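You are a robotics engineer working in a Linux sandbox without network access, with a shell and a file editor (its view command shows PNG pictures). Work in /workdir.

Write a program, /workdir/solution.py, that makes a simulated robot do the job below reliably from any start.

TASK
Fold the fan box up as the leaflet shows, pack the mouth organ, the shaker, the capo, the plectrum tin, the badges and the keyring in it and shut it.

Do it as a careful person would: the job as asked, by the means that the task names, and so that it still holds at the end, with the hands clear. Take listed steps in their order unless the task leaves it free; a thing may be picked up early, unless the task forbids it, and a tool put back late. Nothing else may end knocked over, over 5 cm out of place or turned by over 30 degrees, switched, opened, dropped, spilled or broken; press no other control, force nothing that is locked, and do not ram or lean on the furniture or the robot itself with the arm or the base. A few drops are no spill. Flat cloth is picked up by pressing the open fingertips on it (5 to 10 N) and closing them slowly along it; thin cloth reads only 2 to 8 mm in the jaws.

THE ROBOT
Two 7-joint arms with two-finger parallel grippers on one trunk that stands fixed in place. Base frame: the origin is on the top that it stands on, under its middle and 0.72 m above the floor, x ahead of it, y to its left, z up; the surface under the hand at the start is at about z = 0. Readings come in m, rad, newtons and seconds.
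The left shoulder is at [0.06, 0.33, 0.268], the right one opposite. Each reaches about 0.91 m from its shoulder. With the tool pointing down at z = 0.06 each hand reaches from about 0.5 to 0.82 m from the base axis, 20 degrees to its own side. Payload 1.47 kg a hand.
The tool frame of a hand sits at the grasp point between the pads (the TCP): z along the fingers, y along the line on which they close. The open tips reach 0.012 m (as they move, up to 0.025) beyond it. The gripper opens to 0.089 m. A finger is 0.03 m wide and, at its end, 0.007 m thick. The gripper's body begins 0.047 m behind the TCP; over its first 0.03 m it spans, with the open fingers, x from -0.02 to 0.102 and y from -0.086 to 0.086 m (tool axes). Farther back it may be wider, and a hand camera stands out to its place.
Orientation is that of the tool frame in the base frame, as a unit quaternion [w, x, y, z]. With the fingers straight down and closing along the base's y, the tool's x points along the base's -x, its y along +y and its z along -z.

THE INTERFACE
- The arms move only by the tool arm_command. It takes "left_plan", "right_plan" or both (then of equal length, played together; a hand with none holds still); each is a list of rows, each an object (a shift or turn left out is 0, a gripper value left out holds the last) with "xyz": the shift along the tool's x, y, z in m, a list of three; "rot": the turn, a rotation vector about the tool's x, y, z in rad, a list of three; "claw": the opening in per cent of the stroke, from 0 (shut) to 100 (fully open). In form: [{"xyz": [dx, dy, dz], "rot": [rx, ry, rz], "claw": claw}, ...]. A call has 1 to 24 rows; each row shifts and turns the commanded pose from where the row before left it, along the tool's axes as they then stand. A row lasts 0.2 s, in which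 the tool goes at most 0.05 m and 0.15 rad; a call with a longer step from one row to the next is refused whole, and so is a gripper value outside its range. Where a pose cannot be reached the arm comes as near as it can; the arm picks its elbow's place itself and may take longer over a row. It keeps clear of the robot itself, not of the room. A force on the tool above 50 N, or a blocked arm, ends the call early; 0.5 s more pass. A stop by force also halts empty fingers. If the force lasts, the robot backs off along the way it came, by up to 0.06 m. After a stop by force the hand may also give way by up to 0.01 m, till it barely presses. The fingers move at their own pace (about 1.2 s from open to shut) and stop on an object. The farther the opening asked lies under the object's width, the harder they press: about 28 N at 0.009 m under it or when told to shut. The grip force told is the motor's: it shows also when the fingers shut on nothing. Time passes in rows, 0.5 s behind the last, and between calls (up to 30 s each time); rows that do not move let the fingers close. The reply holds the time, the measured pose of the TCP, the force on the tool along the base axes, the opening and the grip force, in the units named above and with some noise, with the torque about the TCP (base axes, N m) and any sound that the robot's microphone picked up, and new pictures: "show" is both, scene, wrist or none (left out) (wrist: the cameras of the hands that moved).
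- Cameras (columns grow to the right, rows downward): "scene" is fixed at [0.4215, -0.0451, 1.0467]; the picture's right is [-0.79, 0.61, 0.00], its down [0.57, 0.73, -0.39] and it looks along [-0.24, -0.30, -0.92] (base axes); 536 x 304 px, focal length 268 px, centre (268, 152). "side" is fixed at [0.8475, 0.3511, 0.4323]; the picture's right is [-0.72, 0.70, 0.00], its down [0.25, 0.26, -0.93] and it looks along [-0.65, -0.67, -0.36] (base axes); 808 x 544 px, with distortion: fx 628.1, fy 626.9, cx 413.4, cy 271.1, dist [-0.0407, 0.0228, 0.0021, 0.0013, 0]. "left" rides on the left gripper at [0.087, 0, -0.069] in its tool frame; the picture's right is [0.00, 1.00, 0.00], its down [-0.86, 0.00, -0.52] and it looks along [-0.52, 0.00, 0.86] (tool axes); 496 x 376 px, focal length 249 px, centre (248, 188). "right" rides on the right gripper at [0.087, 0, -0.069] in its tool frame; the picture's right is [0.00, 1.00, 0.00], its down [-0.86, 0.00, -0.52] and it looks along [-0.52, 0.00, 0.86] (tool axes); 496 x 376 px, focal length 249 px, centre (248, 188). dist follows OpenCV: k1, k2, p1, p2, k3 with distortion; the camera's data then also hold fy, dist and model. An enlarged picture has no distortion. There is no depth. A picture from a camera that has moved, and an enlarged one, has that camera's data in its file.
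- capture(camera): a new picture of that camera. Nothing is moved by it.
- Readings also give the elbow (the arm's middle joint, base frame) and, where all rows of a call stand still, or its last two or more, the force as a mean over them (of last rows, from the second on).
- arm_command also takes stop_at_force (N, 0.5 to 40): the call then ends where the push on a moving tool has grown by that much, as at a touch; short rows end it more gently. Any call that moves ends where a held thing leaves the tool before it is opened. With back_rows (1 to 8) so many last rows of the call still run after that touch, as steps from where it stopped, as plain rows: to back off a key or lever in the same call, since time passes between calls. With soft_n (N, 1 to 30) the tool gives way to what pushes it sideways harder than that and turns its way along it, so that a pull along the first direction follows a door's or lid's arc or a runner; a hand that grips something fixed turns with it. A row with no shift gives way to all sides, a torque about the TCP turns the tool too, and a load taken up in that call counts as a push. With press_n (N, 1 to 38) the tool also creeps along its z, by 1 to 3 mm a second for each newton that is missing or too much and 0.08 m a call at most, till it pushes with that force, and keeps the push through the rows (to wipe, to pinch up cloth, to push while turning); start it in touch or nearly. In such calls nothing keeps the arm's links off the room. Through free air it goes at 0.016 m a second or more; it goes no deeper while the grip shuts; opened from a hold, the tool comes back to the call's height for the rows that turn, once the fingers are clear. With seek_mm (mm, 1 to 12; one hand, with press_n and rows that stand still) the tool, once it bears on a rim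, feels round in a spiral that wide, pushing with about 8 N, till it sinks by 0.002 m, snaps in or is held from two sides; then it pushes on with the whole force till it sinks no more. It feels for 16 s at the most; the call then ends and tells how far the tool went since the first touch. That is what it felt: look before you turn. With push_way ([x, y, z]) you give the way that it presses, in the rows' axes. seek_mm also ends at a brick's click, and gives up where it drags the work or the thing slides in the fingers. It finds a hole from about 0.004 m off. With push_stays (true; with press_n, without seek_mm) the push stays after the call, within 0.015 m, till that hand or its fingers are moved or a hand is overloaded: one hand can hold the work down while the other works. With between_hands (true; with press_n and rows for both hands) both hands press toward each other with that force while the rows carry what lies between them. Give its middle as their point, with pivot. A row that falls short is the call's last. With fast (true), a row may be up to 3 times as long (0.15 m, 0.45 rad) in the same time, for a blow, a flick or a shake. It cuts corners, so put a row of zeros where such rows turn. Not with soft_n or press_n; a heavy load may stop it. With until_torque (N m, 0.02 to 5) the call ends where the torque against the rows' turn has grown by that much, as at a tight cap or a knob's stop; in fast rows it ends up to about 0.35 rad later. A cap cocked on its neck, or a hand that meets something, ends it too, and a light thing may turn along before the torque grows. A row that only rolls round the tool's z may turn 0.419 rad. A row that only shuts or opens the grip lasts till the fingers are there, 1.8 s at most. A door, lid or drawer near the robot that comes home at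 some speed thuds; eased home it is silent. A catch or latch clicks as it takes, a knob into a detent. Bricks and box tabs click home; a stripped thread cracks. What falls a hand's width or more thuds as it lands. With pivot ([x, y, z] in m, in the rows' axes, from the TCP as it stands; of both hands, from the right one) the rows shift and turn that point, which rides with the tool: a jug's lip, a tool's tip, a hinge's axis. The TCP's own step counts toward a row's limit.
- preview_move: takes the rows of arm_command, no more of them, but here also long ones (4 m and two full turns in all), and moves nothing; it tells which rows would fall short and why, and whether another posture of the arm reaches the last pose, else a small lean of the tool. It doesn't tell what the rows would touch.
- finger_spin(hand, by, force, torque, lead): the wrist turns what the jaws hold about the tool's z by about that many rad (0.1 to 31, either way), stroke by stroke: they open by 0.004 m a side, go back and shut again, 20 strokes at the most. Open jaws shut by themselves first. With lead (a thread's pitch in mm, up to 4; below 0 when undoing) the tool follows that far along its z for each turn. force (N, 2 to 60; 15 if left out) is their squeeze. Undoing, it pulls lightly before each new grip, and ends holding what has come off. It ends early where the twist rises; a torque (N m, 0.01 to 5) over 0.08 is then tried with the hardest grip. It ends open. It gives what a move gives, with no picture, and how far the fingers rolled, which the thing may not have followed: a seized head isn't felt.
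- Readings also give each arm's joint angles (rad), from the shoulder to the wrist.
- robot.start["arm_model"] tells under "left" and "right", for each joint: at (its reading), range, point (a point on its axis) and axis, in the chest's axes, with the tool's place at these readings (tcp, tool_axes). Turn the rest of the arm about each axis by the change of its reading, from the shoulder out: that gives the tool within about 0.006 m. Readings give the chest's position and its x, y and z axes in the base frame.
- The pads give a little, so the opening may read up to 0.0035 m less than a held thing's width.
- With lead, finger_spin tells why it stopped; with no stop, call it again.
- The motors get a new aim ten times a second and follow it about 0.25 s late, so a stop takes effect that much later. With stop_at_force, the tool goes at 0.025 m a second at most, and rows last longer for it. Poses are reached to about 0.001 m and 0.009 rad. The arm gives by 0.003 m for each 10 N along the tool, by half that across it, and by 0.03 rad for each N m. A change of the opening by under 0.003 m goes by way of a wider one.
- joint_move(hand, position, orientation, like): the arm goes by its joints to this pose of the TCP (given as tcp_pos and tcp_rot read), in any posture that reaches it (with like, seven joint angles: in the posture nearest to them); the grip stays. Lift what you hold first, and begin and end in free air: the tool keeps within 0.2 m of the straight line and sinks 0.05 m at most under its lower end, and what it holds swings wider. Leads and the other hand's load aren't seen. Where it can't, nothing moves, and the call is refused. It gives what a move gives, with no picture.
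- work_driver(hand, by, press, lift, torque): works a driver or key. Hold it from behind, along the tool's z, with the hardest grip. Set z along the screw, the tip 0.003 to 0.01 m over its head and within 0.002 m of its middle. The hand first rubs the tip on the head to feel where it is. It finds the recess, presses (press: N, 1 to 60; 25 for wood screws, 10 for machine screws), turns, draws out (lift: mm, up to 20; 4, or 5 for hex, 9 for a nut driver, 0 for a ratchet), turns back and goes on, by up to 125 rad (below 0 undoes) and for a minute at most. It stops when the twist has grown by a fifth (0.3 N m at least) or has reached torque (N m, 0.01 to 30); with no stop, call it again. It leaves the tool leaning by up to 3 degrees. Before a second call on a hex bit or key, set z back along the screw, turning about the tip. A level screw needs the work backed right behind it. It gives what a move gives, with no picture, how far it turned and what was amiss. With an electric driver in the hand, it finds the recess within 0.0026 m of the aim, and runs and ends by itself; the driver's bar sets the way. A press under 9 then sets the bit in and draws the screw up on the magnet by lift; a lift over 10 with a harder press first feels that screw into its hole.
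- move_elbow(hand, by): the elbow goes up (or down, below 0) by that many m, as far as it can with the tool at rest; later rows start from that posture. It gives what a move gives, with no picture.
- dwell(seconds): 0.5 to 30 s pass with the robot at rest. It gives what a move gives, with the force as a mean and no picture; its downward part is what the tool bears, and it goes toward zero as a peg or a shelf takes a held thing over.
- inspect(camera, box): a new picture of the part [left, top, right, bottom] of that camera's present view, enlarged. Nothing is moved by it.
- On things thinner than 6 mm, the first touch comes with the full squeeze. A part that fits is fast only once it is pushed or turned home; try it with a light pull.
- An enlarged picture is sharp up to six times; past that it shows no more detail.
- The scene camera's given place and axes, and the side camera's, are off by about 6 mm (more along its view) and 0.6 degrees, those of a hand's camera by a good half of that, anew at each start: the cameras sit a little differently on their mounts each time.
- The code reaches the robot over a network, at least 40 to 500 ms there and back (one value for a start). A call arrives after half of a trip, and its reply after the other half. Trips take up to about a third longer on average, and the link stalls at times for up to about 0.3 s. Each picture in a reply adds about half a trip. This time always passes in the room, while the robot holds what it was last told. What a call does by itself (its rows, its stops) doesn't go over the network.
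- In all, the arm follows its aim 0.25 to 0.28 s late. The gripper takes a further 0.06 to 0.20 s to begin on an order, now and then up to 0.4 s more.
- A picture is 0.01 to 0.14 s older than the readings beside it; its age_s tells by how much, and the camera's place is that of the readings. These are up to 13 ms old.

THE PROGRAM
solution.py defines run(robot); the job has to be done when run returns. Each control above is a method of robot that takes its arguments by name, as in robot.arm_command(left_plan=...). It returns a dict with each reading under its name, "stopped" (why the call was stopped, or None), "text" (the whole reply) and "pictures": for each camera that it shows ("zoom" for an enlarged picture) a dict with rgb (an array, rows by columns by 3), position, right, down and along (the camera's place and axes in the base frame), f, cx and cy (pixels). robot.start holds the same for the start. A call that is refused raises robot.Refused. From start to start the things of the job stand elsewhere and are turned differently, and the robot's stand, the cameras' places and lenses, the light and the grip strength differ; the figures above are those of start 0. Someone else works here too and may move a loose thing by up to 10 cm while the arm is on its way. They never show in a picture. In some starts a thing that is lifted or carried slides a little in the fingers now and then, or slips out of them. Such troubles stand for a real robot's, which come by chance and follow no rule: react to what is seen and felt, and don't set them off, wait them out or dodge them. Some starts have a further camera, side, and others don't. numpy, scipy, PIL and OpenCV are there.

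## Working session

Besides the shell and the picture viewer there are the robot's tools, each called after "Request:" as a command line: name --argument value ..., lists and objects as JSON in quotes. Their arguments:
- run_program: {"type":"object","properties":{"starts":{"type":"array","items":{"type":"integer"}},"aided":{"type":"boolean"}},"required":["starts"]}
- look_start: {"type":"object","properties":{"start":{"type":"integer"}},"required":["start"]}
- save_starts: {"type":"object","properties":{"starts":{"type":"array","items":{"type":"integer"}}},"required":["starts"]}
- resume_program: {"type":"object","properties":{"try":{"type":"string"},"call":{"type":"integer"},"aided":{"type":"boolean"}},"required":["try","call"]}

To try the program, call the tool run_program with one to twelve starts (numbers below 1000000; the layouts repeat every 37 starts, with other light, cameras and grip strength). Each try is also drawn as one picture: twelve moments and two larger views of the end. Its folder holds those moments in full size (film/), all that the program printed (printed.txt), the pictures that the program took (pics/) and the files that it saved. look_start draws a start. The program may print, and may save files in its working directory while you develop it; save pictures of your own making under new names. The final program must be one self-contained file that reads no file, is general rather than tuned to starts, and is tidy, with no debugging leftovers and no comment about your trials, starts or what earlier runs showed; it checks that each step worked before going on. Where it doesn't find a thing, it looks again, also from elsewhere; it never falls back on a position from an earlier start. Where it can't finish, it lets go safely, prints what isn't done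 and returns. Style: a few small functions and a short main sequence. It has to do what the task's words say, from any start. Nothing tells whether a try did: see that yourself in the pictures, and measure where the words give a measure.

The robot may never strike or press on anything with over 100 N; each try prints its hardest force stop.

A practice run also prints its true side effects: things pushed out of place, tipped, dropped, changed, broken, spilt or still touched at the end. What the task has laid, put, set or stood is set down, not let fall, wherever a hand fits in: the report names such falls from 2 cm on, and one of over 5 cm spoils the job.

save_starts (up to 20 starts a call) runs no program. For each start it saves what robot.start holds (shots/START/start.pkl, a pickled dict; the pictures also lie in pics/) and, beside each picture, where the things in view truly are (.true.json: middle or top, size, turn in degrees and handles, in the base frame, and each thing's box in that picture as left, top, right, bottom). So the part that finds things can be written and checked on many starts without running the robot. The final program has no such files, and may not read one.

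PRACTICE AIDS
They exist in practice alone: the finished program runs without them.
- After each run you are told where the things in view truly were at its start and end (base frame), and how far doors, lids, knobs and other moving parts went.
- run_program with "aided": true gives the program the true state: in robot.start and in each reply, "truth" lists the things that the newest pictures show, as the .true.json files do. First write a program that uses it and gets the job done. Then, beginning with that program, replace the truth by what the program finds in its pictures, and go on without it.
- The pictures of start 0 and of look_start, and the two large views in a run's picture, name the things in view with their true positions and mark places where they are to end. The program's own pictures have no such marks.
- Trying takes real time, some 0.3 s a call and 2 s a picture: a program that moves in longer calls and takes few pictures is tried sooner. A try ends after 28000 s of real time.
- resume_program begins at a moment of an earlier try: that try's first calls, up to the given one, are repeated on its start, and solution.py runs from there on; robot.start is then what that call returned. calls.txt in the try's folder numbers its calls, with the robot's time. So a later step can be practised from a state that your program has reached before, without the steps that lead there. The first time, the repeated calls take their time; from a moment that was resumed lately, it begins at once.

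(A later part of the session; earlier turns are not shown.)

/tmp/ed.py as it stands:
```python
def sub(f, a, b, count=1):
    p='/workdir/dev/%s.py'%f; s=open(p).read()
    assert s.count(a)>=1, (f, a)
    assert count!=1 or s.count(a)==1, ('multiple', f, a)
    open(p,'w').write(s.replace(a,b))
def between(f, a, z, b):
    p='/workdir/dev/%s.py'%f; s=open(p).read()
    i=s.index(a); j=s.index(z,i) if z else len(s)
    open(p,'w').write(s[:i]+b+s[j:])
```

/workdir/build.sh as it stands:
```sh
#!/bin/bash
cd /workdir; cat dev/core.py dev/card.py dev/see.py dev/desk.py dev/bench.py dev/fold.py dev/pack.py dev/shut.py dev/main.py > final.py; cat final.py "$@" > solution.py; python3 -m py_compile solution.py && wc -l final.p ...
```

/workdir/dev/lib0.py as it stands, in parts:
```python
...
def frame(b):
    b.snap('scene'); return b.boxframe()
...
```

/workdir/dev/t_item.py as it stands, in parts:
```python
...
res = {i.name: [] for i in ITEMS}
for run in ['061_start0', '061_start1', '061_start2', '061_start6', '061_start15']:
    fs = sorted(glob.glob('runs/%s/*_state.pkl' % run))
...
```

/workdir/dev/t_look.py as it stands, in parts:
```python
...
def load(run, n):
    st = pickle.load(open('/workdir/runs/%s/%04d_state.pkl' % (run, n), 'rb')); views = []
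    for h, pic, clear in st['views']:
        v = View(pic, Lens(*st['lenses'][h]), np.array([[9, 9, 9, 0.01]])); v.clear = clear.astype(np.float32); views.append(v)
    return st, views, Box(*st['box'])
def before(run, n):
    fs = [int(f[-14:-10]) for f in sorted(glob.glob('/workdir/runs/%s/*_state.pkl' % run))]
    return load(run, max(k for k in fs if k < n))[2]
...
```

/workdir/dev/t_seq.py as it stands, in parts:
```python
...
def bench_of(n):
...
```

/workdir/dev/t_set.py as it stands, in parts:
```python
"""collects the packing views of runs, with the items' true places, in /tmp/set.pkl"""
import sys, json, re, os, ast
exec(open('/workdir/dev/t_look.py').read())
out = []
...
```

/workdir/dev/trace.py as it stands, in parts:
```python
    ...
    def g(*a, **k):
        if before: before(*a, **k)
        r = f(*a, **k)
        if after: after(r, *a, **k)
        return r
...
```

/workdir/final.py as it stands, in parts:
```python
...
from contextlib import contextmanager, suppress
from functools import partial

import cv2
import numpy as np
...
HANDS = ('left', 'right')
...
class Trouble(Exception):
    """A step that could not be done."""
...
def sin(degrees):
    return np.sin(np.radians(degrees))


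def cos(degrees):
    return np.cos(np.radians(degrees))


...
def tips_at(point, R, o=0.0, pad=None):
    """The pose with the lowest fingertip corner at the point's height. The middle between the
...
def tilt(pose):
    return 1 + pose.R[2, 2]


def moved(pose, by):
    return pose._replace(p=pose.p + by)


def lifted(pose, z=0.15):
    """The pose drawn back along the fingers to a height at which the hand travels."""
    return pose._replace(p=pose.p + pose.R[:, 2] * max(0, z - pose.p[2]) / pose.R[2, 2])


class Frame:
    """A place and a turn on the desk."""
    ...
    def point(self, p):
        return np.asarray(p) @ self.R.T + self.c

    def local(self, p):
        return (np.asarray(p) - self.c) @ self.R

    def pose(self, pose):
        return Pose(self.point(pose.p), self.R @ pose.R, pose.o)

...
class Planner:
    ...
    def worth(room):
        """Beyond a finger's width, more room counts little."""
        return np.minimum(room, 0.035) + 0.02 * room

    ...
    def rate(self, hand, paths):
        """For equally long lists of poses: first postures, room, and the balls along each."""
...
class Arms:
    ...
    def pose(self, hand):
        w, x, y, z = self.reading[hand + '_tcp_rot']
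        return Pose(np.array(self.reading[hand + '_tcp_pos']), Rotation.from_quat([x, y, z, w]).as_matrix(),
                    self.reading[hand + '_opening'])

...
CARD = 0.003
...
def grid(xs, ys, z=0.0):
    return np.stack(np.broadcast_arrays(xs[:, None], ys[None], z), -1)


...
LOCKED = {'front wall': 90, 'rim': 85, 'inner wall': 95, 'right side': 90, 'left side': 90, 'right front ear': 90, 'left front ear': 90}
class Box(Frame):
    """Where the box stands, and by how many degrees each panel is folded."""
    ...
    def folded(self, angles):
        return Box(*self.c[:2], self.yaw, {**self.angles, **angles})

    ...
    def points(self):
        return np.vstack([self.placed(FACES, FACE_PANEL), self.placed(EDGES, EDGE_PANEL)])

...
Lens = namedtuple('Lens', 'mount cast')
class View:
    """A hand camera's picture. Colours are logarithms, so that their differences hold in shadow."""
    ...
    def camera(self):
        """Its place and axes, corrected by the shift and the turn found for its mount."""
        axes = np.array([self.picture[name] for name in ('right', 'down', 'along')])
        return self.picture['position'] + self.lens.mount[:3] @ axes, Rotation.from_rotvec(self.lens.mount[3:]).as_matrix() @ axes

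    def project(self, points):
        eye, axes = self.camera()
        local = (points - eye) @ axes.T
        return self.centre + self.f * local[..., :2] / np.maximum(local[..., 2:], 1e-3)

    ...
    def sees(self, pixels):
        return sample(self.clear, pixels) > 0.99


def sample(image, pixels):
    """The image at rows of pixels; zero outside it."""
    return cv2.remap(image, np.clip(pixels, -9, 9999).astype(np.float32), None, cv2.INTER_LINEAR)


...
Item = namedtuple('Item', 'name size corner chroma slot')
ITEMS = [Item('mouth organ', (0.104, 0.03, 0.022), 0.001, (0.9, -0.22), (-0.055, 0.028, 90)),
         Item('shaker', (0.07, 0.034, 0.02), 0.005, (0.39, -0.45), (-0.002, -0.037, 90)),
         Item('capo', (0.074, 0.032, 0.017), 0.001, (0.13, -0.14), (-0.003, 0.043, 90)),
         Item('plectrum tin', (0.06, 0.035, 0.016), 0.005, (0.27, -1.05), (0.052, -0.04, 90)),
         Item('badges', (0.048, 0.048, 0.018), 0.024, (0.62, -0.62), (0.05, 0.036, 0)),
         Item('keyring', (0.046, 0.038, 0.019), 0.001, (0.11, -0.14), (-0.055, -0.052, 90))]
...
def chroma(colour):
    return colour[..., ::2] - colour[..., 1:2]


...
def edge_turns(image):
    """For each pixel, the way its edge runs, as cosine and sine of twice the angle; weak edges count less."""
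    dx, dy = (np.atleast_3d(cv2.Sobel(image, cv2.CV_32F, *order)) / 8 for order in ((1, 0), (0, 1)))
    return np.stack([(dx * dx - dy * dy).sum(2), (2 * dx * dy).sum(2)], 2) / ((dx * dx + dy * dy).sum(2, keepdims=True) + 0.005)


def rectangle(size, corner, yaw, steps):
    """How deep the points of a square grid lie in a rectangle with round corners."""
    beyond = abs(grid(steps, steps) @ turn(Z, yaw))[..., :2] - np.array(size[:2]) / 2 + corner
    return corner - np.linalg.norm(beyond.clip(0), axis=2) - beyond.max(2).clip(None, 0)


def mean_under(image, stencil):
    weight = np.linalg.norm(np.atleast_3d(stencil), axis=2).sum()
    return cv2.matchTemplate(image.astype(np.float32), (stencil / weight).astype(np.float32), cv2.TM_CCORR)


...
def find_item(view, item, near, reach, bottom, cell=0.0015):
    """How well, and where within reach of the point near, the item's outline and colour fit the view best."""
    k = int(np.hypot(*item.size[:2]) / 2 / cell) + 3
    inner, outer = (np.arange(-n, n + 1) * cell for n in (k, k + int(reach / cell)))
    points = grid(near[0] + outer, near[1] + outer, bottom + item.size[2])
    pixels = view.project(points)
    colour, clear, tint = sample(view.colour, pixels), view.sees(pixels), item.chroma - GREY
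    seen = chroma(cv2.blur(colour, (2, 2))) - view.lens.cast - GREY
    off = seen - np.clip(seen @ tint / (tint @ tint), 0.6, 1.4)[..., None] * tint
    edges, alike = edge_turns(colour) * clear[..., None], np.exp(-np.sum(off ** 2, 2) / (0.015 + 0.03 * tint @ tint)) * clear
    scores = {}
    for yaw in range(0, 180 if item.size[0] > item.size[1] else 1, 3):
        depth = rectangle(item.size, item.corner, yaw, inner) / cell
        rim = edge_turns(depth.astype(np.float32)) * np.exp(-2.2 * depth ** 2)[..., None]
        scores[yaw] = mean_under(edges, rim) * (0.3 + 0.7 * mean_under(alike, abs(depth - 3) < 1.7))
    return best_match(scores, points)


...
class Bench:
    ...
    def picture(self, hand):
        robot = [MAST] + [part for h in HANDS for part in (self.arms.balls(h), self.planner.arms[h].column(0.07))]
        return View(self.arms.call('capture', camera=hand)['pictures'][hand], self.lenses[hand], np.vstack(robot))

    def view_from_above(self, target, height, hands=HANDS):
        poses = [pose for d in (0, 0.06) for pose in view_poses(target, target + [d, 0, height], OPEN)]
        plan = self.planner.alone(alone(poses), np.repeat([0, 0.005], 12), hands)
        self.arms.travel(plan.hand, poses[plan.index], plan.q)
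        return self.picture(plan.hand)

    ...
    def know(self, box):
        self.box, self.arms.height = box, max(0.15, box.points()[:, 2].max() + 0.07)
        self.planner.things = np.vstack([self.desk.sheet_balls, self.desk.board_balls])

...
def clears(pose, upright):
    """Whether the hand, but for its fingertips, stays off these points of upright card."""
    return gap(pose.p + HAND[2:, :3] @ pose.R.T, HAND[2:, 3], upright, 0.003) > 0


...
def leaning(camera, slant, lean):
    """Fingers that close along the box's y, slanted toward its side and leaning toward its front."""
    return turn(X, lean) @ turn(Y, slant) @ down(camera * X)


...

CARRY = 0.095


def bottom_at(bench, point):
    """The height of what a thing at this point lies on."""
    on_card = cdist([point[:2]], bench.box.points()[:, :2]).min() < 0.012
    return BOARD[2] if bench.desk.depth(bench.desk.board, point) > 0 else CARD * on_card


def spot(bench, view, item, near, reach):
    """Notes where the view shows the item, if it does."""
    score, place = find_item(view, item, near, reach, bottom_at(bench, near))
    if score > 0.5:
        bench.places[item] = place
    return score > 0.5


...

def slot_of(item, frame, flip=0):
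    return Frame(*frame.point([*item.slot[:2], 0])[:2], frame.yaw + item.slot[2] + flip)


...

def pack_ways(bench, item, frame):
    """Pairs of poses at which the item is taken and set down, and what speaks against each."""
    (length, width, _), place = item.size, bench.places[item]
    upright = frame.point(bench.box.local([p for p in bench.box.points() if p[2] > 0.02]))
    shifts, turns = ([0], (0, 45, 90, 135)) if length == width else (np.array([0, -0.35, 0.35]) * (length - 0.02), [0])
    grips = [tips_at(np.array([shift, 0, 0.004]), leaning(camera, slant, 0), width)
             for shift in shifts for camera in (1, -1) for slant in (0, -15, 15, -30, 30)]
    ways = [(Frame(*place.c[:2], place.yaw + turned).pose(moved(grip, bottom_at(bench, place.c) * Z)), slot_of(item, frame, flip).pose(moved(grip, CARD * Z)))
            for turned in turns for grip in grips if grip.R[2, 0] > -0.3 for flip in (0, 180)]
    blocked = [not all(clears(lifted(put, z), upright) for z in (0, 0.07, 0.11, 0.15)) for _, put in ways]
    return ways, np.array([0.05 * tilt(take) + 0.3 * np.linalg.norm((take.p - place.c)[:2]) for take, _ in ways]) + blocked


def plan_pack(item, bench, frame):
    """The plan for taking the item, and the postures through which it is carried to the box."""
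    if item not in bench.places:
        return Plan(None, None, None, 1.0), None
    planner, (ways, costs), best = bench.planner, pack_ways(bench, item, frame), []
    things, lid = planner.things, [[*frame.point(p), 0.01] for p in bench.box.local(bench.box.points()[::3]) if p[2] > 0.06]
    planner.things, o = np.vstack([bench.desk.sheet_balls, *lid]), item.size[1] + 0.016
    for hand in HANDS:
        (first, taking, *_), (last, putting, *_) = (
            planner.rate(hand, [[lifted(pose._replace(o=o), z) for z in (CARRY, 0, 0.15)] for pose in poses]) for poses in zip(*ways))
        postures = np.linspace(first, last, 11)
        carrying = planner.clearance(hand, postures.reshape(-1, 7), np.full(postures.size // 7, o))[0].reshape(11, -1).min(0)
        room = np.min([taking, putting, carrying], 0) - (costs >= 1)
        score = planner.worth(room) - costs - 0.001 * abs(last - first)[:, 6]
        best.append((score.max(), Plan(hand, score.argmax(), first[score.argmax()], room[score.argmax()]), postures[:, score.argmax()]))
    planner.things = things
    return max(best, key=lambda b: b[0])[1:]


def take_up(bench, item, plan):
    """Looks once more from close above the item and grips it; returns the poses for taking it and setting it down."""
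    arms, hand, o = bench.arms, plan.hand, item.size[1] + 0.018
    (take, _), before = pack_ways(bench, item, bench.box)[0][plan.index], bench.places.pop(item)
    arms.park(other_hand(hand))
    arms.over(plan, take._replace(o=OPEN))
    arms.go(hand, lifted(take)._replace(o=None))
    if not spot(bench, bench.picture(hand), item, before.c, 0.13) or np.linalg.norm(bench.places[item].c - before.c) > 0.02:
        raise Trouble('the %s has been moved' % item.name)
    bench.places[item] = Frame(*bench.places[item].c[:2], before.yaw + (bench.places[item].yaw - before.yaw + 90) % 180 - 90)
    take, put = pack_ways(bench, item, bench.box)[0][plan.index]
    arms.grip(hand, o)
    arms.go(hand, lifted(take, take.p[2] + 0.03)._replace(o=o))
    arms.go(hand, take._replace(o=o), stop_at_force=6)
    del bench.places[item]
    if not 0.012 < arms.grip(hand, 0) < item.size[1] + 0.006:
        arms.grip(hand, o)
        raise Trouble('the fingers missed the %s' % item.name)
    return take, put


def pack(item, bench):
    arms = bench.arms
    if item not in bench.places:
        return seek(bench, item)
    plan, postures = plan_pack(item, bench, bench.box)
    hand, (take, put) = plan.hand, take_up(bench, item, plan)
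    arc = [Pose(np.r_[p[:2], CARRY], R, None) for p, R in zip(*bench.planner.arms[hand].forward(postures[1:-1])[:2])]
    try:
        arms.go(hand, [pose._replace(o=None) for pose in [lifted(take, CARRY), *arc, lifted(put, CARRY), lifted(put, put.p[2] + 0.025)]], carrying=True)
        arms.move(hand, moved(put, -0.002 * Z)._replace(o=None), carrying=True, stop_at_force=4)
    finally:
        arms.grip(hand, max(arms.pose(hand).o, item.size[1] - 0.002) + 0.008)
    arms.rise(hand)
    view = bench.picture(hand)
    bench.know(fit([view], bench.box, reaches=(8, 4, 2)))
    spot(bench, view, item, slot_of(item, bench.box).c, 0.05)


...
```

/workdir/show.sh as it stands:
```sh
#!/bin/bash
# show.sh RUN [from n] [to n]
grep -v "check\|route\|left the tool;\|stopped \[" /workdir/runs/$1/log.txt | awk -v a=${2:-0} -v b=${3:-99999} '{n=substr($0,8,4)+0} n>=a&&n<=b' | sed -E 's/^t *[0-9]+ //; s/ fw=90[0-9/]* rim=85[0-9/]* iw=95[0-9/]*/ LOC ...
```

View /tmp/m.png

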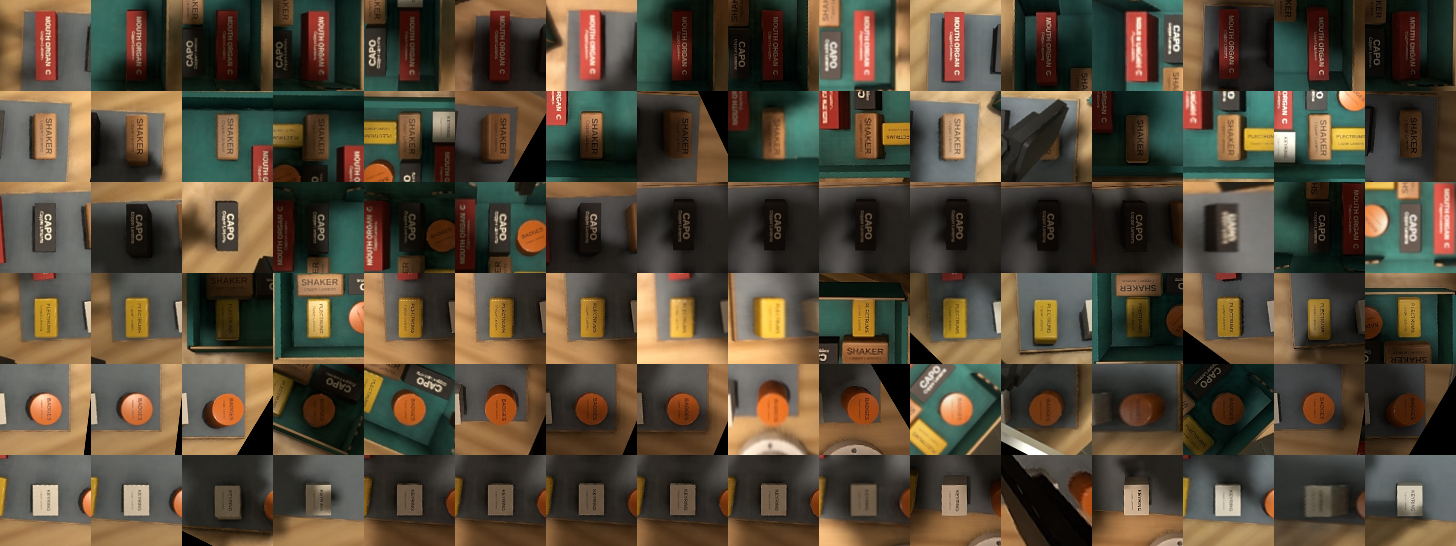

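```bash
cd /workdir && cat > /tmp/a.py <<'EOF'
exec(open('/workdir/dev/t_look.py').read())
from scipy.ndimage import maximum_filter
S = pickle.load(open('/tmp/set.pkl', 'rb'))
def mkview(pic, lens):
    v = View(pic, Lens(*lens), np.array([[9, 9, 9, 0.01]])); v.clear[235:, :165] = 0; v.clear[235:, 335:] = 0; v.clear[-20:] = 0; return v
C = []
cell = 0.0015
for run, n, pic, lens, t in S[int(sys.argv[1])::2]:
    if run == '061_start1' and n > 800: continue
    v = mkview(pic, lens); eye, axes = v.camera(); near = eye - axes[2] * eye[2] / axes[2][2]; near = (near + eye * [1, 1, 0]) / 2
    for it in ITEMS:
        c, ty = t[it.name]; top = c[2] + it.size[2] / 2
        k = int(np.hypot(*it.size[:2]) / 2 / cell) + 8
        inner, outer = (np.arange(-m, m + 1) * cell for m in (k, k + 100))
        pts = grid(near[0] + outer, near[1] + outer, top); px = v.project(pts); col = sample(v.colour, px); clear = v.sees(px)
        edges = edge_turns(col) * clear[..., None]; yaws = list(range(0, 180 if it.size[0] > it.size[1] else 1, 3)); M = []; D = []
        for yaw in yaws:
            depth = rectangle(it.size, it.corner, yaw, inner) / cell; D.append(depth)
            M.append(mean_under(edges, edge_turns(depth.astype(np.float32)) * np.exp(-2.2 * depth ** 2)[..., None]))
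        M = np.array(M); m = M.max(0); peaks = np.argwhere((m == maximum_filter(m, 5)) & (m > 0.3))
        for i, j in sorted(peaks.tolist(), key=lambda p: -m[p[0], p[1]])[:25]:
            y = M[:, i, j].argmax(); p = pts[i + k, j + k]
            d = {o.name: np.linalg.norm(t[o.name][0][:2] - p[:2]) for o in ITEMS}; o = min(d, key=d.get)
            kind = 'true' if d[it.name] < 0.005 else 'self' if d[it.name] < 0.03 else o if d[o] < 0.03 else '-'
            w = np.s_[i:i + 2 * k + 1, j:j + 2 * k + 1]; band = abs(D[y] - 3) < 1.7; ring = abs(D[y] + 4) < 1.7
            C.append((it.name, kind, run, n, m[i, j], [(chroma(cv2.blur(col[w], (b, b)))[band] - v.lens.cast).astype(np.float16) for b in (2, 4)], clear[w][band], col[w][band][:, 1].mean(), col[w][ring][:, 1].mean(), clear[w][D[y] > -2].mean()))
pickle.dump(C, open('/tmp/cand%s.pkl' % sys.argv[1], 'wb')); print(len(C))
EOF
(OMP_NUM_THREADS=1 python3 /tmp/a.py 0 & OMP_NUM_THREADS=1 python3 /tmp/a.py 1; wait)
cat > /tmp/b.py <<'EOF'
import pickle, numpy as np
C = sum((pickle.load(open('/tmp/cand%d.pkl' % k, 'rb')) for k in (0, 1)), [])
GREY = np.array([0.06, -0.08])
def ev(nom, b, t0, t1, floor, lo=0.6, hi=1.4, bright={}):
    for name, ch in nom.items():
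        tint = np.array(ch) - GREY; out = {'true': [], '-': [], 'item': []}
        for c in C:
            if c[0] != name or c[1] == 'self' or (c[1] == 'true' and c[9] < 0.99): continue
            seen = c[5][b].astype(float) - GREY; off = seen - np.clip(seen @ tint / (tint @ tint), lo, hi)[:, None] * tint
            al = (np.exp(-np.sum(off ** 2, 1) / (t0 + t1 * tint @ tint)) * c[6]).mean()
            s = c[4] * (floor + (1 - floor) * al)
            out[c[1] if c[1] in out else 'item'].append((round(s, 2), c[1][:5], c[2][-2:], c[3]))
        print('  %-12s true' % name, [float(x[0]) for x in sorted(out['true'])[:4]], 'none', [(float(x[0]), *x[2:]) for x in sorted(out['-'])[::-1][:3]], 'item', [(float(x[0]), x[1]) for x in sorted(out['item'])[::-1][:3]])
old = {'mouth organ': (0.9, -0.22), 'shaker': (0.39, -0.45), 'capo': (0.13, -0.14), 'plectrum tin': (0.27, -1.05), 'badges': (0.62, -0.62), 'keyring': (0.11, -0.14)}
new = {'mouth organ': (1.05, -0.25), 'shaker': (0.37, -0.48), 'capo': (0.16, -0.17), 'plectrum tin': (0.28, -1.15), 'badges': (0.67, -0.85), 'keyring': (0.14, -0.19)}
if __name__ == '__main__':
    for a in ((old, 0, 0.015, 0.03, 0.3), (new, 0, 0.015, 0.03, 0.3), (new, 1, 0.015, 0.03, 0.3), (new, 1, 0.025, 0.03, 0.2), (new, 1, 0.04, 0.03, 0.1)):
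        print(a[1:]); ev(*a)
EOF
python3 /tmp/b.py
```

```text
4385
4534
(0, 0.015, 0.03, 0.3)
  mouth organ  true [0.57, 0.59, 0.64, 0.66] none [(0.4, 't6', 718), (0.35, '15', 646), (0.33, '15', 646)] item [(0.37, 'keyri'), (0.32, 'capo'), (0.26, 'plect')]
  shaker       true [0.49, 0.6, 0.63, 0.64] none [(0.52, 't0', 726), (0.51, 't0', 726), (0.51, 't0', 712)] item [(0.55, 'capo'), (0.53, 'capo'), (0.52, 'capo')]
  capo         true [0.4, 0.4, 0.42, 0.44] none [(0.51, '15', 646), (0.48, 't2', 703), (0.47, 't2', 782)] item [(0.43, 'keyri'), (0.39, 'keyri'), (0.38, 'keyri')]
  plectrum tin true [0.75, 0.75, 0.75, 0.77] none [(0.3, '15', 701), (0.3, '15', 656), (0.29, '15', 660)] item [(0.4, 'shake'), (0.38, 'shake'), (0.37, 'shake')]
  badges       true [0.33, 0.37, 0.43, 0.44] none [(0.35, '15', 656), (0.35, '15', 656), (0.34, 't6', 709)] item [(0.33, 'shake'), (0.32, 'shake'), (0.32, 'shake')]
  keyring      true [0.55, 0.56, 0.67, 0.68] none [(0.5, 't2', 716), (0.43, 't6', 677), (0.43, 't2', 716)] item [(0.53, 'capo'), (0.5, 'capo'), (0.5, 'capo')]
(0, 0.015, 0.03, 0.3)
  mouth organ  true [0.66, 0.69, 0.7, 0.73] none [(0.39, 't6', 718), (0.36, '15', 646), (0.34, '15', 646)] item [(0.37, 'keyri'), (0.33, 'capo'), (0.25, 'plect')]
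  shaker       true [0.61, 0.7, 0.74, 0.75] none [(0.54, 't0', 726), (0.54, '15', 656), (0.53, 't2', 767)] item [(0.54, 'capo'), (0.53, 'capo'), (0.52, 'capo')]
  capo         true [0.45, 0.48, 0.53, 0.56] none [(0.53, 't2', 757), (0.49, 't2', 782), (0.48, '15', 646)] item [(0.42, 'keyri'), (0.41, 'shake'), (0.41, 'shake')]
  plectrum tin true [0.73, 0.75, 0.79, 0.8] none [(0.29, '15', 656), (0.28, '15', 670), (0.28, '15', 670)] item [(0.4, 'shake'), (0.38, 'shake'), (0.38, 'shake')]
  badges       true [0.67, 0.68, 0.69, 0.69] none [(0.36, 't2', 716), (0.35, 't2', 757), (0.35, '15', 656)] item [(0.38, 'shake'), (0.37, 'shake'), (0.34, 'shake')]
  keyring      true [0.77, 0.79, 0.8, 0.82] none [(0.53, 't2', 716), (0.45, 't1', 770), (0.44, 't2', 757)] item [(0.5, 'capo'), (0.47, 'capo'), (0.47, 'capo')]
(1, 0.015, 0.03, 0.3)
  mouth organ  true [0.66, 0.7, 0.71, 0.71] none [(0.39, 't6', 718), (0.37, '15', 646), (0.35, '15', 646)] item [(0.38, 'keyri'), (0.33, 'capo'), (0.26, 'plect')]
  shaker       true [0.57, 0.67, 0.73, 0.75] none [(0.53, 't2', 767), (0.53, 't0', 726), (0.53, '15', 656)] item [(0.58, 'capo'), (0.53, 'capo'), (0.52, 'capo')]
  capo         true [0.4, 0.44, 0.51, 0.53] none [(0.53, 't2', 757), (0.49, 't2', 782), (0.48, '15', 646)] item [(0.42, 'keyri'), (0.41, 'shake'), (0.4, 'shake')]
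  plectrum tin true [0.73, 0.78, 0.8, 0.81] none [(0.3, '15', 656), (0.28, '15', 670), (0.28, '15', 670)] item [(0.41, 'shake'), (0.4, 'shake'), (0.39, 'shake')]
  badges       true [0.67, 0.68, 0.69, 0.72] none [(0.36, 't2', 716), (0.35, 't2', 757), (0.35, '15', 656)] item [(0.38, 'shake'), (0.37, 'shake'), (0.34, 'shake')]
  keyring      true [0.77, 0.79, 0.8, 0.82] none [(0.53, 't2', 716), (0.46, '15', 701), (0.45, 't1', 770)] item [(0.51, 'capo'), (0.49, 'capo'), (0.49, 'capo')]
(1, 0.025, 0.03, 0.2)
  mouth organ  true [0.66, 0.7, 0.71, 0.71] none [(0.37, 't6', 718), (0.35, '15', 646), (0.32, '15', 646)] item [(0.35, 'keyri'), (0.31, 'capo'), (0.21, 'plect')]
  shaker       true [0.6, 0.68, 0.74, 0.78] none [(0.54, 't0', 726), (0.54, '15', 656), (0.53, 't6', 723)] item [(0.6, 'capo'), (0.54, 'capo'), (0.54, 'capo')]
  capo         true [0.41, 0.46, 0.55, 0.56] none [(0.54, 't2', 757), (0.5, '15', 646), (0.49, 't2', 782)] item [(0.44, 'shake'), (0.44, 'shake'), (0.44, 'keyri')]
  plectrum tin true [0.74, 0.78, 0.8, 0.81] none [(0.29, '15', 656), (0.28, '15', 670), (0.27, '15', 670)] item [(0.4, 'shake'), (0.38, 'shake'), (0.38, 'shake')]
  badges       true [0.67, 0.67, 0.68, 0.73] none [(0.36, 't2', 757), (0.36, 't2', 716), (0.35, '15', 656)] item [(0.38, 'shake'), (0.37, 'shake'), (0.34, 'shake')]
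  keyring      true [0.77, 0.79, 0.8, 0.83] none [(0.55, 't2', 716), (0.49, '15', 701), (0.46, '15', 701)] item [(0.53, 'capo'), (0.51, 'capo'), (0.5, 'capo')]
(1, 0.04, 0.03, 0.1)
  mouth organ  true [0.67, 0.71, 0.72, 0.73] none [(0.36, 't6', 718), (0.34, '15', 646), (0.3, '15', 670)] item [(0.32, 'keyri'), (0.28, 'capo'), (0.17, 'plect')]
  shaker       true [0.63, 0.69, 0.76, 0.79] none [(0.55, '15', 656), (0.54, 't6', 723), (0.54, 't2', 767)] item [(0.61, 'capo'), (0.57, 'capo'), (0.56, 'capo')]
  capo         true [0.44, 0.5, 0.59, 0.59] none [(0.55, 't2', 757), (0.52, '15', 646), (0.5, 't2', 782)] item [(0.49, 'shake'), (0.49, 'shake'), (0.46, 'keyri')]
  plectrum tin true [0.74, 0.79, 0.8, 0.81] none [(0.3, '15', 656), (0.29, '15', 670), (0.28, '15', 670)] item [(0.41, 'shake'), (0.39, 'shake'), (0.39, 'shake')]
  badges       true [0.66, 0.67, 0.68, 0.74] none [(0.37, 't2', 716), (0.36, 't2', 757), (0.36, '15', 656)] item [(0.38, 'shake'), (0.38, 'shake'), (0.34, 'shake')]
  keyring      true [0.77, 0.79, 0.81, 0.83] none [(0.56, 't2', 716), (0.52, '15', 701), (0.49, '15', 701)] item [(0.54, 'capo'), (0.53, 'capo'), (0.51, 'capo')]
```

```bash
cd /workdir && cat > /tmp/e.py <<'EOF'
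exec(open('/tmp/ed.py').read())
between('desk', "ITEMS = [Item(", "BOARD =", """ITEMS = [Item('mouth organ', (0.104, 0.03, 0.022), 0.001, (1.05, -0.25), (-0.055, 0.028, 90)),
         Item('shaker', (0.07, 0.034, 0.02), 0.005, (0.37, -0.48), (-0.002, -0.037, 90)),
         Item('capo', (0.074, 0.032, 0.017), 0.001, (0.16, -0.17), (-0.003, 0.043, 90)),
         Item('plectrum tin', (0.06, 0.035, 0.016), 0.005, (0.28, -1.15), (0.052, -0.04, 90)),
         Item('badges', (0.048, 0.048, 0.018), 0.024, (0.67, -0.85), (0.05, 0.036, 0)),
         Item('keyring', (0.046, 0.038, 0.019), 0.001, (0.14, -0.19), (-0.055, -0.052, 90))]
""")
sub('desk', "(0.015 + 0.03 * tint @ tint)", "(0.022 + 0.03 * tint @ tint)")
sub('desk', "(0.3 + 0.7 * mean_under(alike", "(0.25 + 0.75 * mean_under(alike")
sub('pack', "CARRY = 0.095\n", "CARRY = 0.095\nCLEARLY, FAINTLY = 0.62, 0.4\n")
between('pack', "def spot(", "def slot_of", '''def spot(bench, view, item, near, reach, least):
    """Notes where the view shows the item, if it fits at least so well; returns the score and the place."""
    score, place = find_item(view, item, near, reach, bottom_at(bench, near))
    if score > least:
        bench.places[item] = place
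    return score, place


def seek(bench, item):
    """Looks for the item on the board, in the box and round them till it is seen clearly; else takes the best sighting."""
    board, box, sightings = bench.desk.middle_of_board, bench.box.c, []
    for target in (board, box, (board + box) / 2, board + 0.1 * X, board - 0.1 * Y, board + 0.1 * Y, bench.box.point(0.2 * Y)):
        view = bench.view_from_above(target, bench.arms.height + 0.08)
        sightings.append({one: spot(bench, view, one, target, 0.2, CLEARLY) for one in ITEMS if one not in bench.places}[item])
        if item in bench.places:
            return
    score, place = max(sightings, key=lambda sighting: sighting[0])
    if score < FAINTLY:
        raise Trouble('the %s is not to be seen' % item.name)
    bench.places[item] = place


''')
sub('pack', """    if not spot(bench, bench.picture(hand), item, before.c, 0.13) or np.linalg.norm(bench.places[item].c - before.c) > 0.02:
        raise Trouble('the %s has been moved' % item.name)
    bench.places[item] = Frame(*bench.places[item].c[:2], before.yaw + (bench.places[item].yaw - before.yaw + 90) % 180 - 90)
""", """    score, place = spot(bench, bench.picture(hand), item, before.c, 0.05, CLEARLY)
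    if score < FAINTLY or np.linalg.norm(place.c - before.c) > 0.02:
        raise Trouble('the %s has been moved' % item.name)
    bench.places[item] = Frame(*place.c[:2], before.yaw + (place.yaw - before.yaw + 90) % 180 - 90)
""")
sub('pack', "slot_of(item, bench.box).c, 0.05)", "slot_of(item, bench.box).c, 0.04, 0.5)")
EOF
python3 /tmp/e.py; ./build.sh dev/trace.py; cat dev/t_seq.py; ./show.sh 061_start2 780 830
```

```text
1589 final.py
import pickle, json, glob, types, sys, time
exec(open('/workdir/final.py').read())
Frame.__repr__ = lambda f: '(%.3f, %.3f, %.0f)' % (f.c[0], f.c[1], f.yaw)
AFTER = {'right side': {'right side': 93, 'right front ear': -42, 'right back ear': -42}, 'left side': {'left side': 93, 'left front ear': -42, 'left back ear': -42},
  **{s + e: {s + e: 85} for s in ('right', 'left') for e in (' front ear', ' back ear')},
  'front wall': {'front wall': 42}, 'inner wall': {'front wall': 42, 'rim': 18, 'inner wall': 46}, 'tabs': {'front wall': 90, 'rim': 85, 'inner wall': 94},
  'right wing': {'right wing': 101}, 'left wing': {'left wing': 101}, 'flap': {'flap': 44}, 'back wall': {'back wall': 35, 'lid': 12}, 'lid': {'back wall': 88, 'lid': 93, 'flap': 87}}
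def bench_of(n):
    st = pickle.load(open('/workdir/shots/%d/start.pkl' % n, 'rb'))
    d, b, truth = pickle.load(open('/tmp/desk%d.pkl' % n, 'rb'))
    bench = Bench(types.SimpleNamespace(start=st)); bench.desk = Desk.__new__(Desk); bench.desk.__dict__.update(d)
    bench.know(Box(*b))
    for it in ITEMS:
        t = truth.get(it.name)
        if t: bench.places[it] = Frame(*t['centre'][:2], t['yaw'])
    return bench
def sequence(n):
    bench = bench_of(n); todo = stages(); out = ['start %d %s' % (n, bench.box)]; t00 = time.time(); slides = 0
    while todo:
        stage = list(todo.pop(0)); tries = 0
        while stage:
            rooms = sorted([(s.plan(bench, bench.box)[0].room, s) for s in stage], key=lambda r: -r[0]); room, step = rooms[0]
            goal = None
            if room <= ROOM:
                global slide
                got = []; slide = lambda b, g, goal: got.append(goal); t0 = time.time()
                try: bench.make_room([s for _, s in rooms] + sum(todo, []), room)
                except Trouble: got.append(0)
            if room > ROOM or not got:
                out.append('%s %.3f' % (step.name, room)); stage.remove(step)
                if not (step.name.endswith(('side', 'back ear')) and bench.box[step.name] > 0): bench.know(bench.box.folded(AFTER.get(step.name, {})))
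            else:
                goal = got[0]
                out.append('\n   (%.3f) SLIDE %s %.0fs' % (room, goal, time.time() - t0)); tries += 1; slides += 1
                if not goal or tries > 3: out.append('FAIL ' + step.name); stage.remove(step); bench.know(bench.box.folded(AFTER.get(step.name, {})))
                else: bench.know(bench.box.at(goal))
    print(' | '.join(out), '\n   slides', slides, 'time %.0f' % (time.time() - t00), flush=True)
if __name__ == '__main__':
    for n in sys.argv[1:]: sequence(int(n))
n782 item keyring 0.56 (0.215, -0.353, 0.0) [0.215, -0.354, 0.018] 178.0
n782 station ['keyring', 'lid'] 0.000 (0.320, 0.040, 22.0)
n782 station ['keyring'] 0.000 (0.320, 0.040, 22.0)
n782 TROUBLE there is no place at which the arms have room for the keyring
n787 box (0.381, -0.005, 21.7) a0.82 err [ 0.8 -0.9] 0.7 LOCK bw=26 lid=16/9 flap=37/46 rbe=86 rw=99/101 lbe=86 lw=106/100
n787 station ['keyring', 'lid'] 0.000 (0.320, 0.040, 21.7)
n787 station ['keyring'] 0.000 (0.320, 0.040, 21.7)
n787 TROUBLE there is no place at which the arms have room for the keyring
n791 box (0.381, -0.005, 21.7) a0.83 err [ 0.7 -0.5] 0.7 LOCK bw=25 lid=16/9 flap=38/46 rbe=87 rw=100/101 lbe=92 lw=104/100
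n791 station ['keyring', 'lid'] 0.000 (0.320, 0.040, 21.7)
n791 station ['keyring'] 0.000 (0.320, 0.040, 21.7)
n791 TROUBLE there is no place at which the arms have room for the keyring
n795 box (0.382, -0.005, 21.7) a0.82 err [ 1.1 -0.7] 0.7 LOCK bw=26 lid=16/9 flap=38/46 rbe=87 rw=100/101 lbe=92 lw=105/100
n795 station ['keyring', 'lid'] 0.000 (0.320, 0.040, 21.7)
n795 station ['keyring'] 0.000 (0.320, 0.040, 21.7)
n795 TROUBLE there is no place at which the arms have room for the keyring
n799 box (0.382, -0.005, 21.7) a0.82 err [ 1. -0.4] 0.7 LOCK bw=26 lid=16/9 flap=38/46 rbe=88 rw=100/101 lbe=93 lw=106/100
n799 station ['keyring', 'lid'] 0.000 (0.320, 0.040, 21.7)
n799 station ['keyring'] 0.000 (0.320, 0.040, 21.7)
n799 TROUBLE there is no place at which the arms have room for the keyring
n803 box (0.382, -0.005, 21.7) a0.82 err [ 1.1 -0.4] 0.7 LOCK bw=26 lid=16/9 flap=38/46 rbe=87 rw=100/101 lbe=93 lw=105/100
n803 station ['keyring', 'lid'] 0.000 (0.320, 0.040, 21.7)
n803 station ['keyring'] 0.000 (0.320, 0.040, 21.7)
n803 TROUBLE there is no place at which the arms have room for the keyring
n807 box (0.382, -0.005, 21.7) a0.81 err [ 1. -0.5] 0.7 LOCK bw=26 lid=16/9 flap=38/46 rbe=88 rw=100/101 lbe=93 lw=105/100
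n807 station ['keyring', 'lid'] 0.000 (0.320, 0.040, 21.7)
n807 station ['keyring'] 0.000 (0.320, 0.040, 21.7)
n807 TROUBLE there is no place at which the arms have room for the keyring
n807 TROUBLE there is no place at which the arms have room for the keyring
n807 END
```

```bash
cd /workdir && ls /tmp/desk*.pkl; cat > /tmp/a.py <<'EOF'
exec(open('/workdir/dev/t_seq.py').read().split("if __name__")[0])
bench = bench_of(2); pl = bench.planner; pl.things = np.zeros((0, 4))
def best(x, y, yaw, slants, leans, low, hands=HANDS, zs=(CARRY, 0, 0.15)):
    G = [Frame(x, y, yaw).pose(tips_at(np.array([0, 0, 0.012]), leaning(c, s, l), 0.054)) for c in (1, -1) for s in slants for l in leans]
    G = [g for g in G if g.R[2, 0] > low]
    return max(pl.rate(h, [[lifted(g, z) for z in zs] for g in G])[1].max() for h in hands)
for name, args in (('now', ((0, -15, 15, -30, 30), (0,), -0.3)), ('fine', ((0, -8, 8, -15, 15, -22, 22, -30, 30, -40, 40), (0,), -0.45)), ('lean', ((0, -15, 15, -30, 30), (0, -12, 12), -0.3))):
    print(name)
    for r in (0.1, 0.12, 0.14, 0.16, 0.18, 0.2, 0.23):
        print('%.2f' % r, ' | '.join(' '.join('%3.0f' % (1000 * best(0.06 + r * cos(a), -0.33 + r * sin(a), a + dy, *args)) for dy in (0, 30, 60, 90, 120, 150)) for a in (-60, -10, 40, 70)))
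EOF
python3 /tmp/a.py
```

```text
/tmp/desk0.pkl
/tmp/desk10.pkl
/tmp/desk11.pkl
/tmp/desk15.pkl
/tmp/desk18.pkl
/tmp/desk2.pkl
/tmp/desk4.pkl
/tmp/desk8.pkl
now
0.10 -29 -10 -26 -61 -26 -10 | -29 -10 -26 -52 -26 -10 | -29 -10 -26 -52 -26 -10 | -29 -10 -26 -52 -26 -10
0.12 -33   3  -9 -53  -9   3 | -33   3  -9 -33  -9   3 | -17   3  -9 -33  -9   3 | -17   3 -18 -33  -9   3
0.14 -26   5   8 -31   8   4 | -26   5   8 -14   8   4 |   1   5   8 -14   8   4 |  -1   5  -8 -14   8   4
0.16  -7   6  26 -19  26   6 |  -7   6  26   6  26   6 |  19  19  26   6  26  19 |  15   6  -6   6  26  19
0.18  13   8  41  -3  41   8 |  13   8  41  16  41   8 |  38  36  41  15  41  37 |  13   8  -3  23  41  37
0.20  33  26  44  15  44  26 |  33  26  55  27  44  26 |  55  55  44  15  48  56 |  33  26  15  38  55  53
0.23  55  51  50  41  49  51 |  55  51  50  44  49  51 |  84  65  54  42  70  84 |  30  25  34  62  73  43
fine
0.10 -29  -8   3 -23   3  -8 | -29  -8   3 -23   3  -8 |  -5  -8   3 -23   3  -8 |  -5 -10  -9 -23   3  -8
0.12 -13   3  12 -12  12   3 | -13   8  12 -12  12   3 |   7   8  12 -12  12   8 |   7   3 -18 -12  12   8
0.14   7   5  16   1  16   4 |   7   9  17   1  16   4 |  22  22  16   1  16  22 |  14   5  -8   1  17  22
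0.16  27  19  26  15  26  19 |  27  19  36  15  26  19 |  39  36  26  15  27  38 |  27  17  -4  19  36  38
0.18  45  38  41  30  41  38 |  45  38  54  30  41  38 |  58  48  41  30  45  55 |  45  18  12  37  54  53
0.20  58  52  44  43  44  52 |  58  52  63  43  44  52 |  77  55  44  43  52  74 |  37  26  15  55  73  55
0.23  78  72  54  53  54  72 |  78  72  55  53  54  72 |  84  72  54  53  70  84 |  30  25  34  65  82  48
lean
0.10 -11   9   1 -28   1   9 | -11   9   1 -11   1   9 | -11   9   1 -11   1   9 | -11   9 -20 -11   1   9
0.12   8  27  19 -12  19  27 |   8  27  19   1  19  27 |   8  27  19   2  19  27 |   8  27  -3   2  19  27
0.14  27  46  38   4  38  46 |  27  46  38  11  38  46 |  27  46  38   5  38  46 |  27  42  -2  16  38  46
0.16  32  63  51  21  51  63 |  32  63  51  23  51  63 |  32  63  51  21  51  63 |  32  36  10  31  51  48
0.18  30  66  64  38  64  66 |  30  66  64  38  64  66 |  40  66  64  38  64  66 |  40  33  29  47  66  40
0.20  41  67  77  50  77  67 |  41  67  77  50  77  67 |  58  75  77  50  77  75 |  58  49  42  53  72  53
0.23  60  69  97  69  97  69 |  60  69  97  69  97  69 |  84  87  97  70  97  88 |  46  44  51  66  73  53
```

```bash
cd /workdir && cat > /tmp/e.py <<'EOF'
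exec(open('/tmp/ed.py').read())
between('pack', "def pack_ways(", "def plan_pack", '''def pack_ways(bench, item, frame):
    """Pairs of poses at which the item is taken and set down, and what speaks against each."""
    (length, width, _), place, ways, costs = item.size, bench.places[item], [], []
    upright, bottom = frame.point(bench.box.local([p for p in bench.box.points() if p[2] > 0.02])), bottom_at(bench, place.c)
    shifts, turns = ([0], (0, 45, 90, 135)) if length == width else (np.array([0, -0.35, 0.35]) * (length - 0.02), [0])
    for shift, camera, slant, flip in product(shifts, (1, -1), (0, -12, 12, -22, 22, -32, 32), (0, 180)):
        grips = [tips_at(np.array([shift, 0, 0.004]), leaning(camera, slant, lean), width) for lean in (0, -10, 10)]
        put = slot_of(item, frame, flip).pose(moved(grips[0], CARD * Z))
        if put.R[2, 0] > -0.45:
            blocked = not all(clears(lifted(put, z), upright) for z in (0, 0.07, 0.11, 0.15))
            for turned, grip in product(turns, grips):
                ways.append((Frame(*place.c[:2], place.yaw + turned).pose(moved(grip, bottom * Z)), put))
                costs.append(blocked + 0.08 * tilt(put) + 0.3 * abs(shift) + 0.1 * abs(grip.R[2, 1]))
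    return ways, np.array(costs)


''')
sub('core', "from functools import partial\n", "from functools import partial\nfrom itertools import product\n")
EOF
python3 /tmp/e.py; ./build.sh dev/trace.py; cat > /tmp/a.py <<'EOF'
exec(open('/workdir/dev/t_seq.py').read().split("if __name__")[0])
bench = bench_of(2)
bench.know(Box(0.381, -0.005, 21.7).folded({**LOCKED, 'back wall': 26, 'lid': 10, 'flap': 45, 'right wing': 100, 'left wing': 100, 'right back ear': 86, 'left back ear': 86}))
t0 = time.time()
for it in (ITEMS[5], ITEMS[0]):
  for r in (0.12, 0.14, 0.156, 0.18):
    row = []
    for a in (-40, -10, 40):
        for dy in (0, 45, 90, 135):
            bench.places[it] = Frame(0.06 + r * cos(a), -0.33 + r * sin(a), a + dy); row.append(plan_pack(it, bench, bench.box)[0].room)
    print(it.name, r, (np.array(row) * 1000).round())
print((time.time() - t0) / 96)
EOF
python3 /tmp/a.py
```

```text
1593 final.py
keyring 0.12 [ -4.   1. -31.   1.  -3.  -2. -13.   2.  13.   5. -10.  24.]
keyring 0.14 [ 16.  21. -18.  21.  17.  12.   2.  22.  29.  19.   2.  21.]
keyring 0.156 [32. 36. -4. 36. 33. 24. -5. 37. 35. 32. 14. 36.]
keyring 0.18 [45. 36. 18. 36. 45. 35. 29. 37. 36. 32. 30. 52.]
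mouth organ 0.12 [17. 53.  9. 53. 18. 15.  9. 53. 32. 21.  5. 21.]
mouth organ 0.14 [37. 38. 23. 38. 38. 30. 23. 39. 38. 32. 23. 37.]
mouth organ 0.156 [49. 31. 35. 31. 49. 42. 35. 32. 32. 32. 35. 51.]
mouth organ 0.18 [52. 50. 24. 28. 52. 50. 24. 29. 27. 48. 25. 48.]
1.2638334929943085
```

```bash
cd /workdir && cat > /tmp/e.py <<'EOF'
exec(open('/tmp/ed.py').read())
sub('core', '''        """Beyond a finger's width, more room counts little."""
        return np.minimum(room, 0.035) + 0.02 * room''', '''        """The first millimetres of room count most; beyond a finger's width, more counts little."""
        return 3 * np.minimum(room, 0.012) + np.minimum(room, 0.035) + 0.02 * room''')
EOF
python3 /tmp/e.py; ./build.sh dev/trace.py; (OMP_NUM_THREADS=1 python3 /tmp/a.py > /tmp/o1.txt &  OMP_NUM_THREADS=1 timeout 550 python3 dev/t_seq.py 0 2 8 11 > /tmp/o2.txt; wait); cat /tmp/o1.txt /tmp/o2.txt
```

```text
1593 final.py
keyring 0.12 [  2.   1. -31.   1.   9.  11. -13.   2.  13.  21. -10.  24.]
keyring 0.14 [ 16.  21. -18.  21.  17.  12.   2.  22.  29.  19.   2.  21.]
keyring 0.156 [32. 36. -4. 36. 33. 24. 14. 37. 35. 32. 14. 36.]
keyring 0.18 [45. 36. 18. 36. 45. 35. 29. 37. 36. 32. 30. 52.]
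mouth organ 0.12 [17. 53.  9. 53. 18. 15.  9. 53. 32. 21.  9. 21.]
mouth organ 0.14 [37. 38. 23. 38. 38. 30. 23. 39. 38. 32. 23. 37.]
mouth organ 0.156 [49. 31. 35. 31. 49. 42. 35. 32. 32. 32. 35. 51.]
mouth organ 0.18 [52. 50. 24. 28. 52. 50. 24. 29. 27. 48. 25. 48.]
1.3553274894754093
start 0 (0.315, -0.146, 61) | left side 0.039 | right side 0.036 | left front ear 0.048 | right front ear 0.046 | right back ear 0.062 | 
   (-0.034) SLIDE (0.360, 0.000, 61) 1s | left back ear 0.043 | front wall 0.044 | inner wall 0.064 | left side 0.097 | right side 0.091 | tabs 0.033 | left back ear 0.053 | right back ear 0.046 | 
   (0.009) SLIDE (0.400, -0.160, 21) 2s | right wing 0.023 | left wing 0.023 | flap 0.028 | 
   (-0.003) SLIDE (0.360, 0.000, 11) 10s | back wall 0.021 | mouth organ 0.041 | shaker 0.048 | capo 0.033 | plectrum tin 0.064 | badges 0.033 | keyring 0.059 | lid 0.016 
   slides 3 time 28
start 2 (0.267, 0.190, 11) | right side 0.019 | 
   (0.008) SLIDE (0.360, 0.080, 11) 1s | left side 0.044 | right front ear 0.058 | left front ear 0.048 | 
   (-0.005) SLIDE (0.360, 0.120, -29) 6s | right back ear 0.036 | left back ear 0.020 | front wall 0.028 | inner wall 0.050 | right side 0.089 | left side 0.075 | 
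   (-0.056) SLIDE (0.340, 0.120, 11) 9s | tabs 0.031 | right back ear 0.043 | left back ear 0.023 | 
   (-0.018) SLIDE (0.320, 0.000, -9) 13s | left wing 0.025 | right wing 0.018 | flap 0.038 | 
   (0.013) SLIDE (0.360, 0.040, -9) 5s | back wall 0.033 | mouth organ 0.045 | shaker 0.056 | capo 0.054 | plectrum tin 0.041 | badges 0.039 | keyring 0.034 | lid 0.022 
   slides 5 time 49
start 8 (0.159, 0.135, -7) | 
   (0.009) SLIDE (0.260, 0.120, -7) 6s | right side 0.026 | left side 0.016 | right front ear 0.062 | 
   (-0.005) SLIDE (0.320, 0.080, -47) 7s | left front ear 0.026 | right back ear 0.049 | left back ear 0.031 | front wall 0.033 | inner wall 0.020 | right side 0.092 | left side 0.069 | 
   (-0.033) SLIDE (0.320, 0.080, 13) 7s | tabs 0.027 | right back ear 0.036 | left back ear 0.021 | 
   (0.006) SLIDE (0.180, 0.000, -87) 13s | left wing 0.023 | right wing 0.023 | flap 0.047 | 
   (0.002) SLIDE (0.340, 0.000, -87) 3s | back wall 0.020 | mouth organ 0.046 | shaker 0.037 | capo 0.036 | plectrum tin 0.047 | badges 0.033 | keyring 0.059 | 
   (-0.377) SLIDE (0.360, 0.080, -17) 3s | lid 0.022 
   slides 6 time 55
start 11 (0.256, 0.014, 9) | 
   (-0.004) SLIDE (0.320, 0.000, 9) 2s | right side 0.030 | left side 0.027 | right front ear 0.053 | 
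   (0.014) SLIDE (0.340, 0.000, 9) 1s | left front ear 0.024 | right back ear 0.066 | left back ear 0.026 | front wall 0.043 | inner wall 0.046 | right side 0.098 | left side 0.071 | tabs 0.035 | right back ear 0.038 | left back ear 0.033 | right wing 0.016 | 
   (0.014) SLIDE (0.340, 0.000, -1) 7s | left wing 0.024 | flap 0.030 | back wall 0.020 | mouth organ 0.031 | shaker 0.046 | capo 0.029 | plectrum tin 0.060 | badges 0.033 | keyring 0.053 | lid 0.016 
   slides 3 time 25
```

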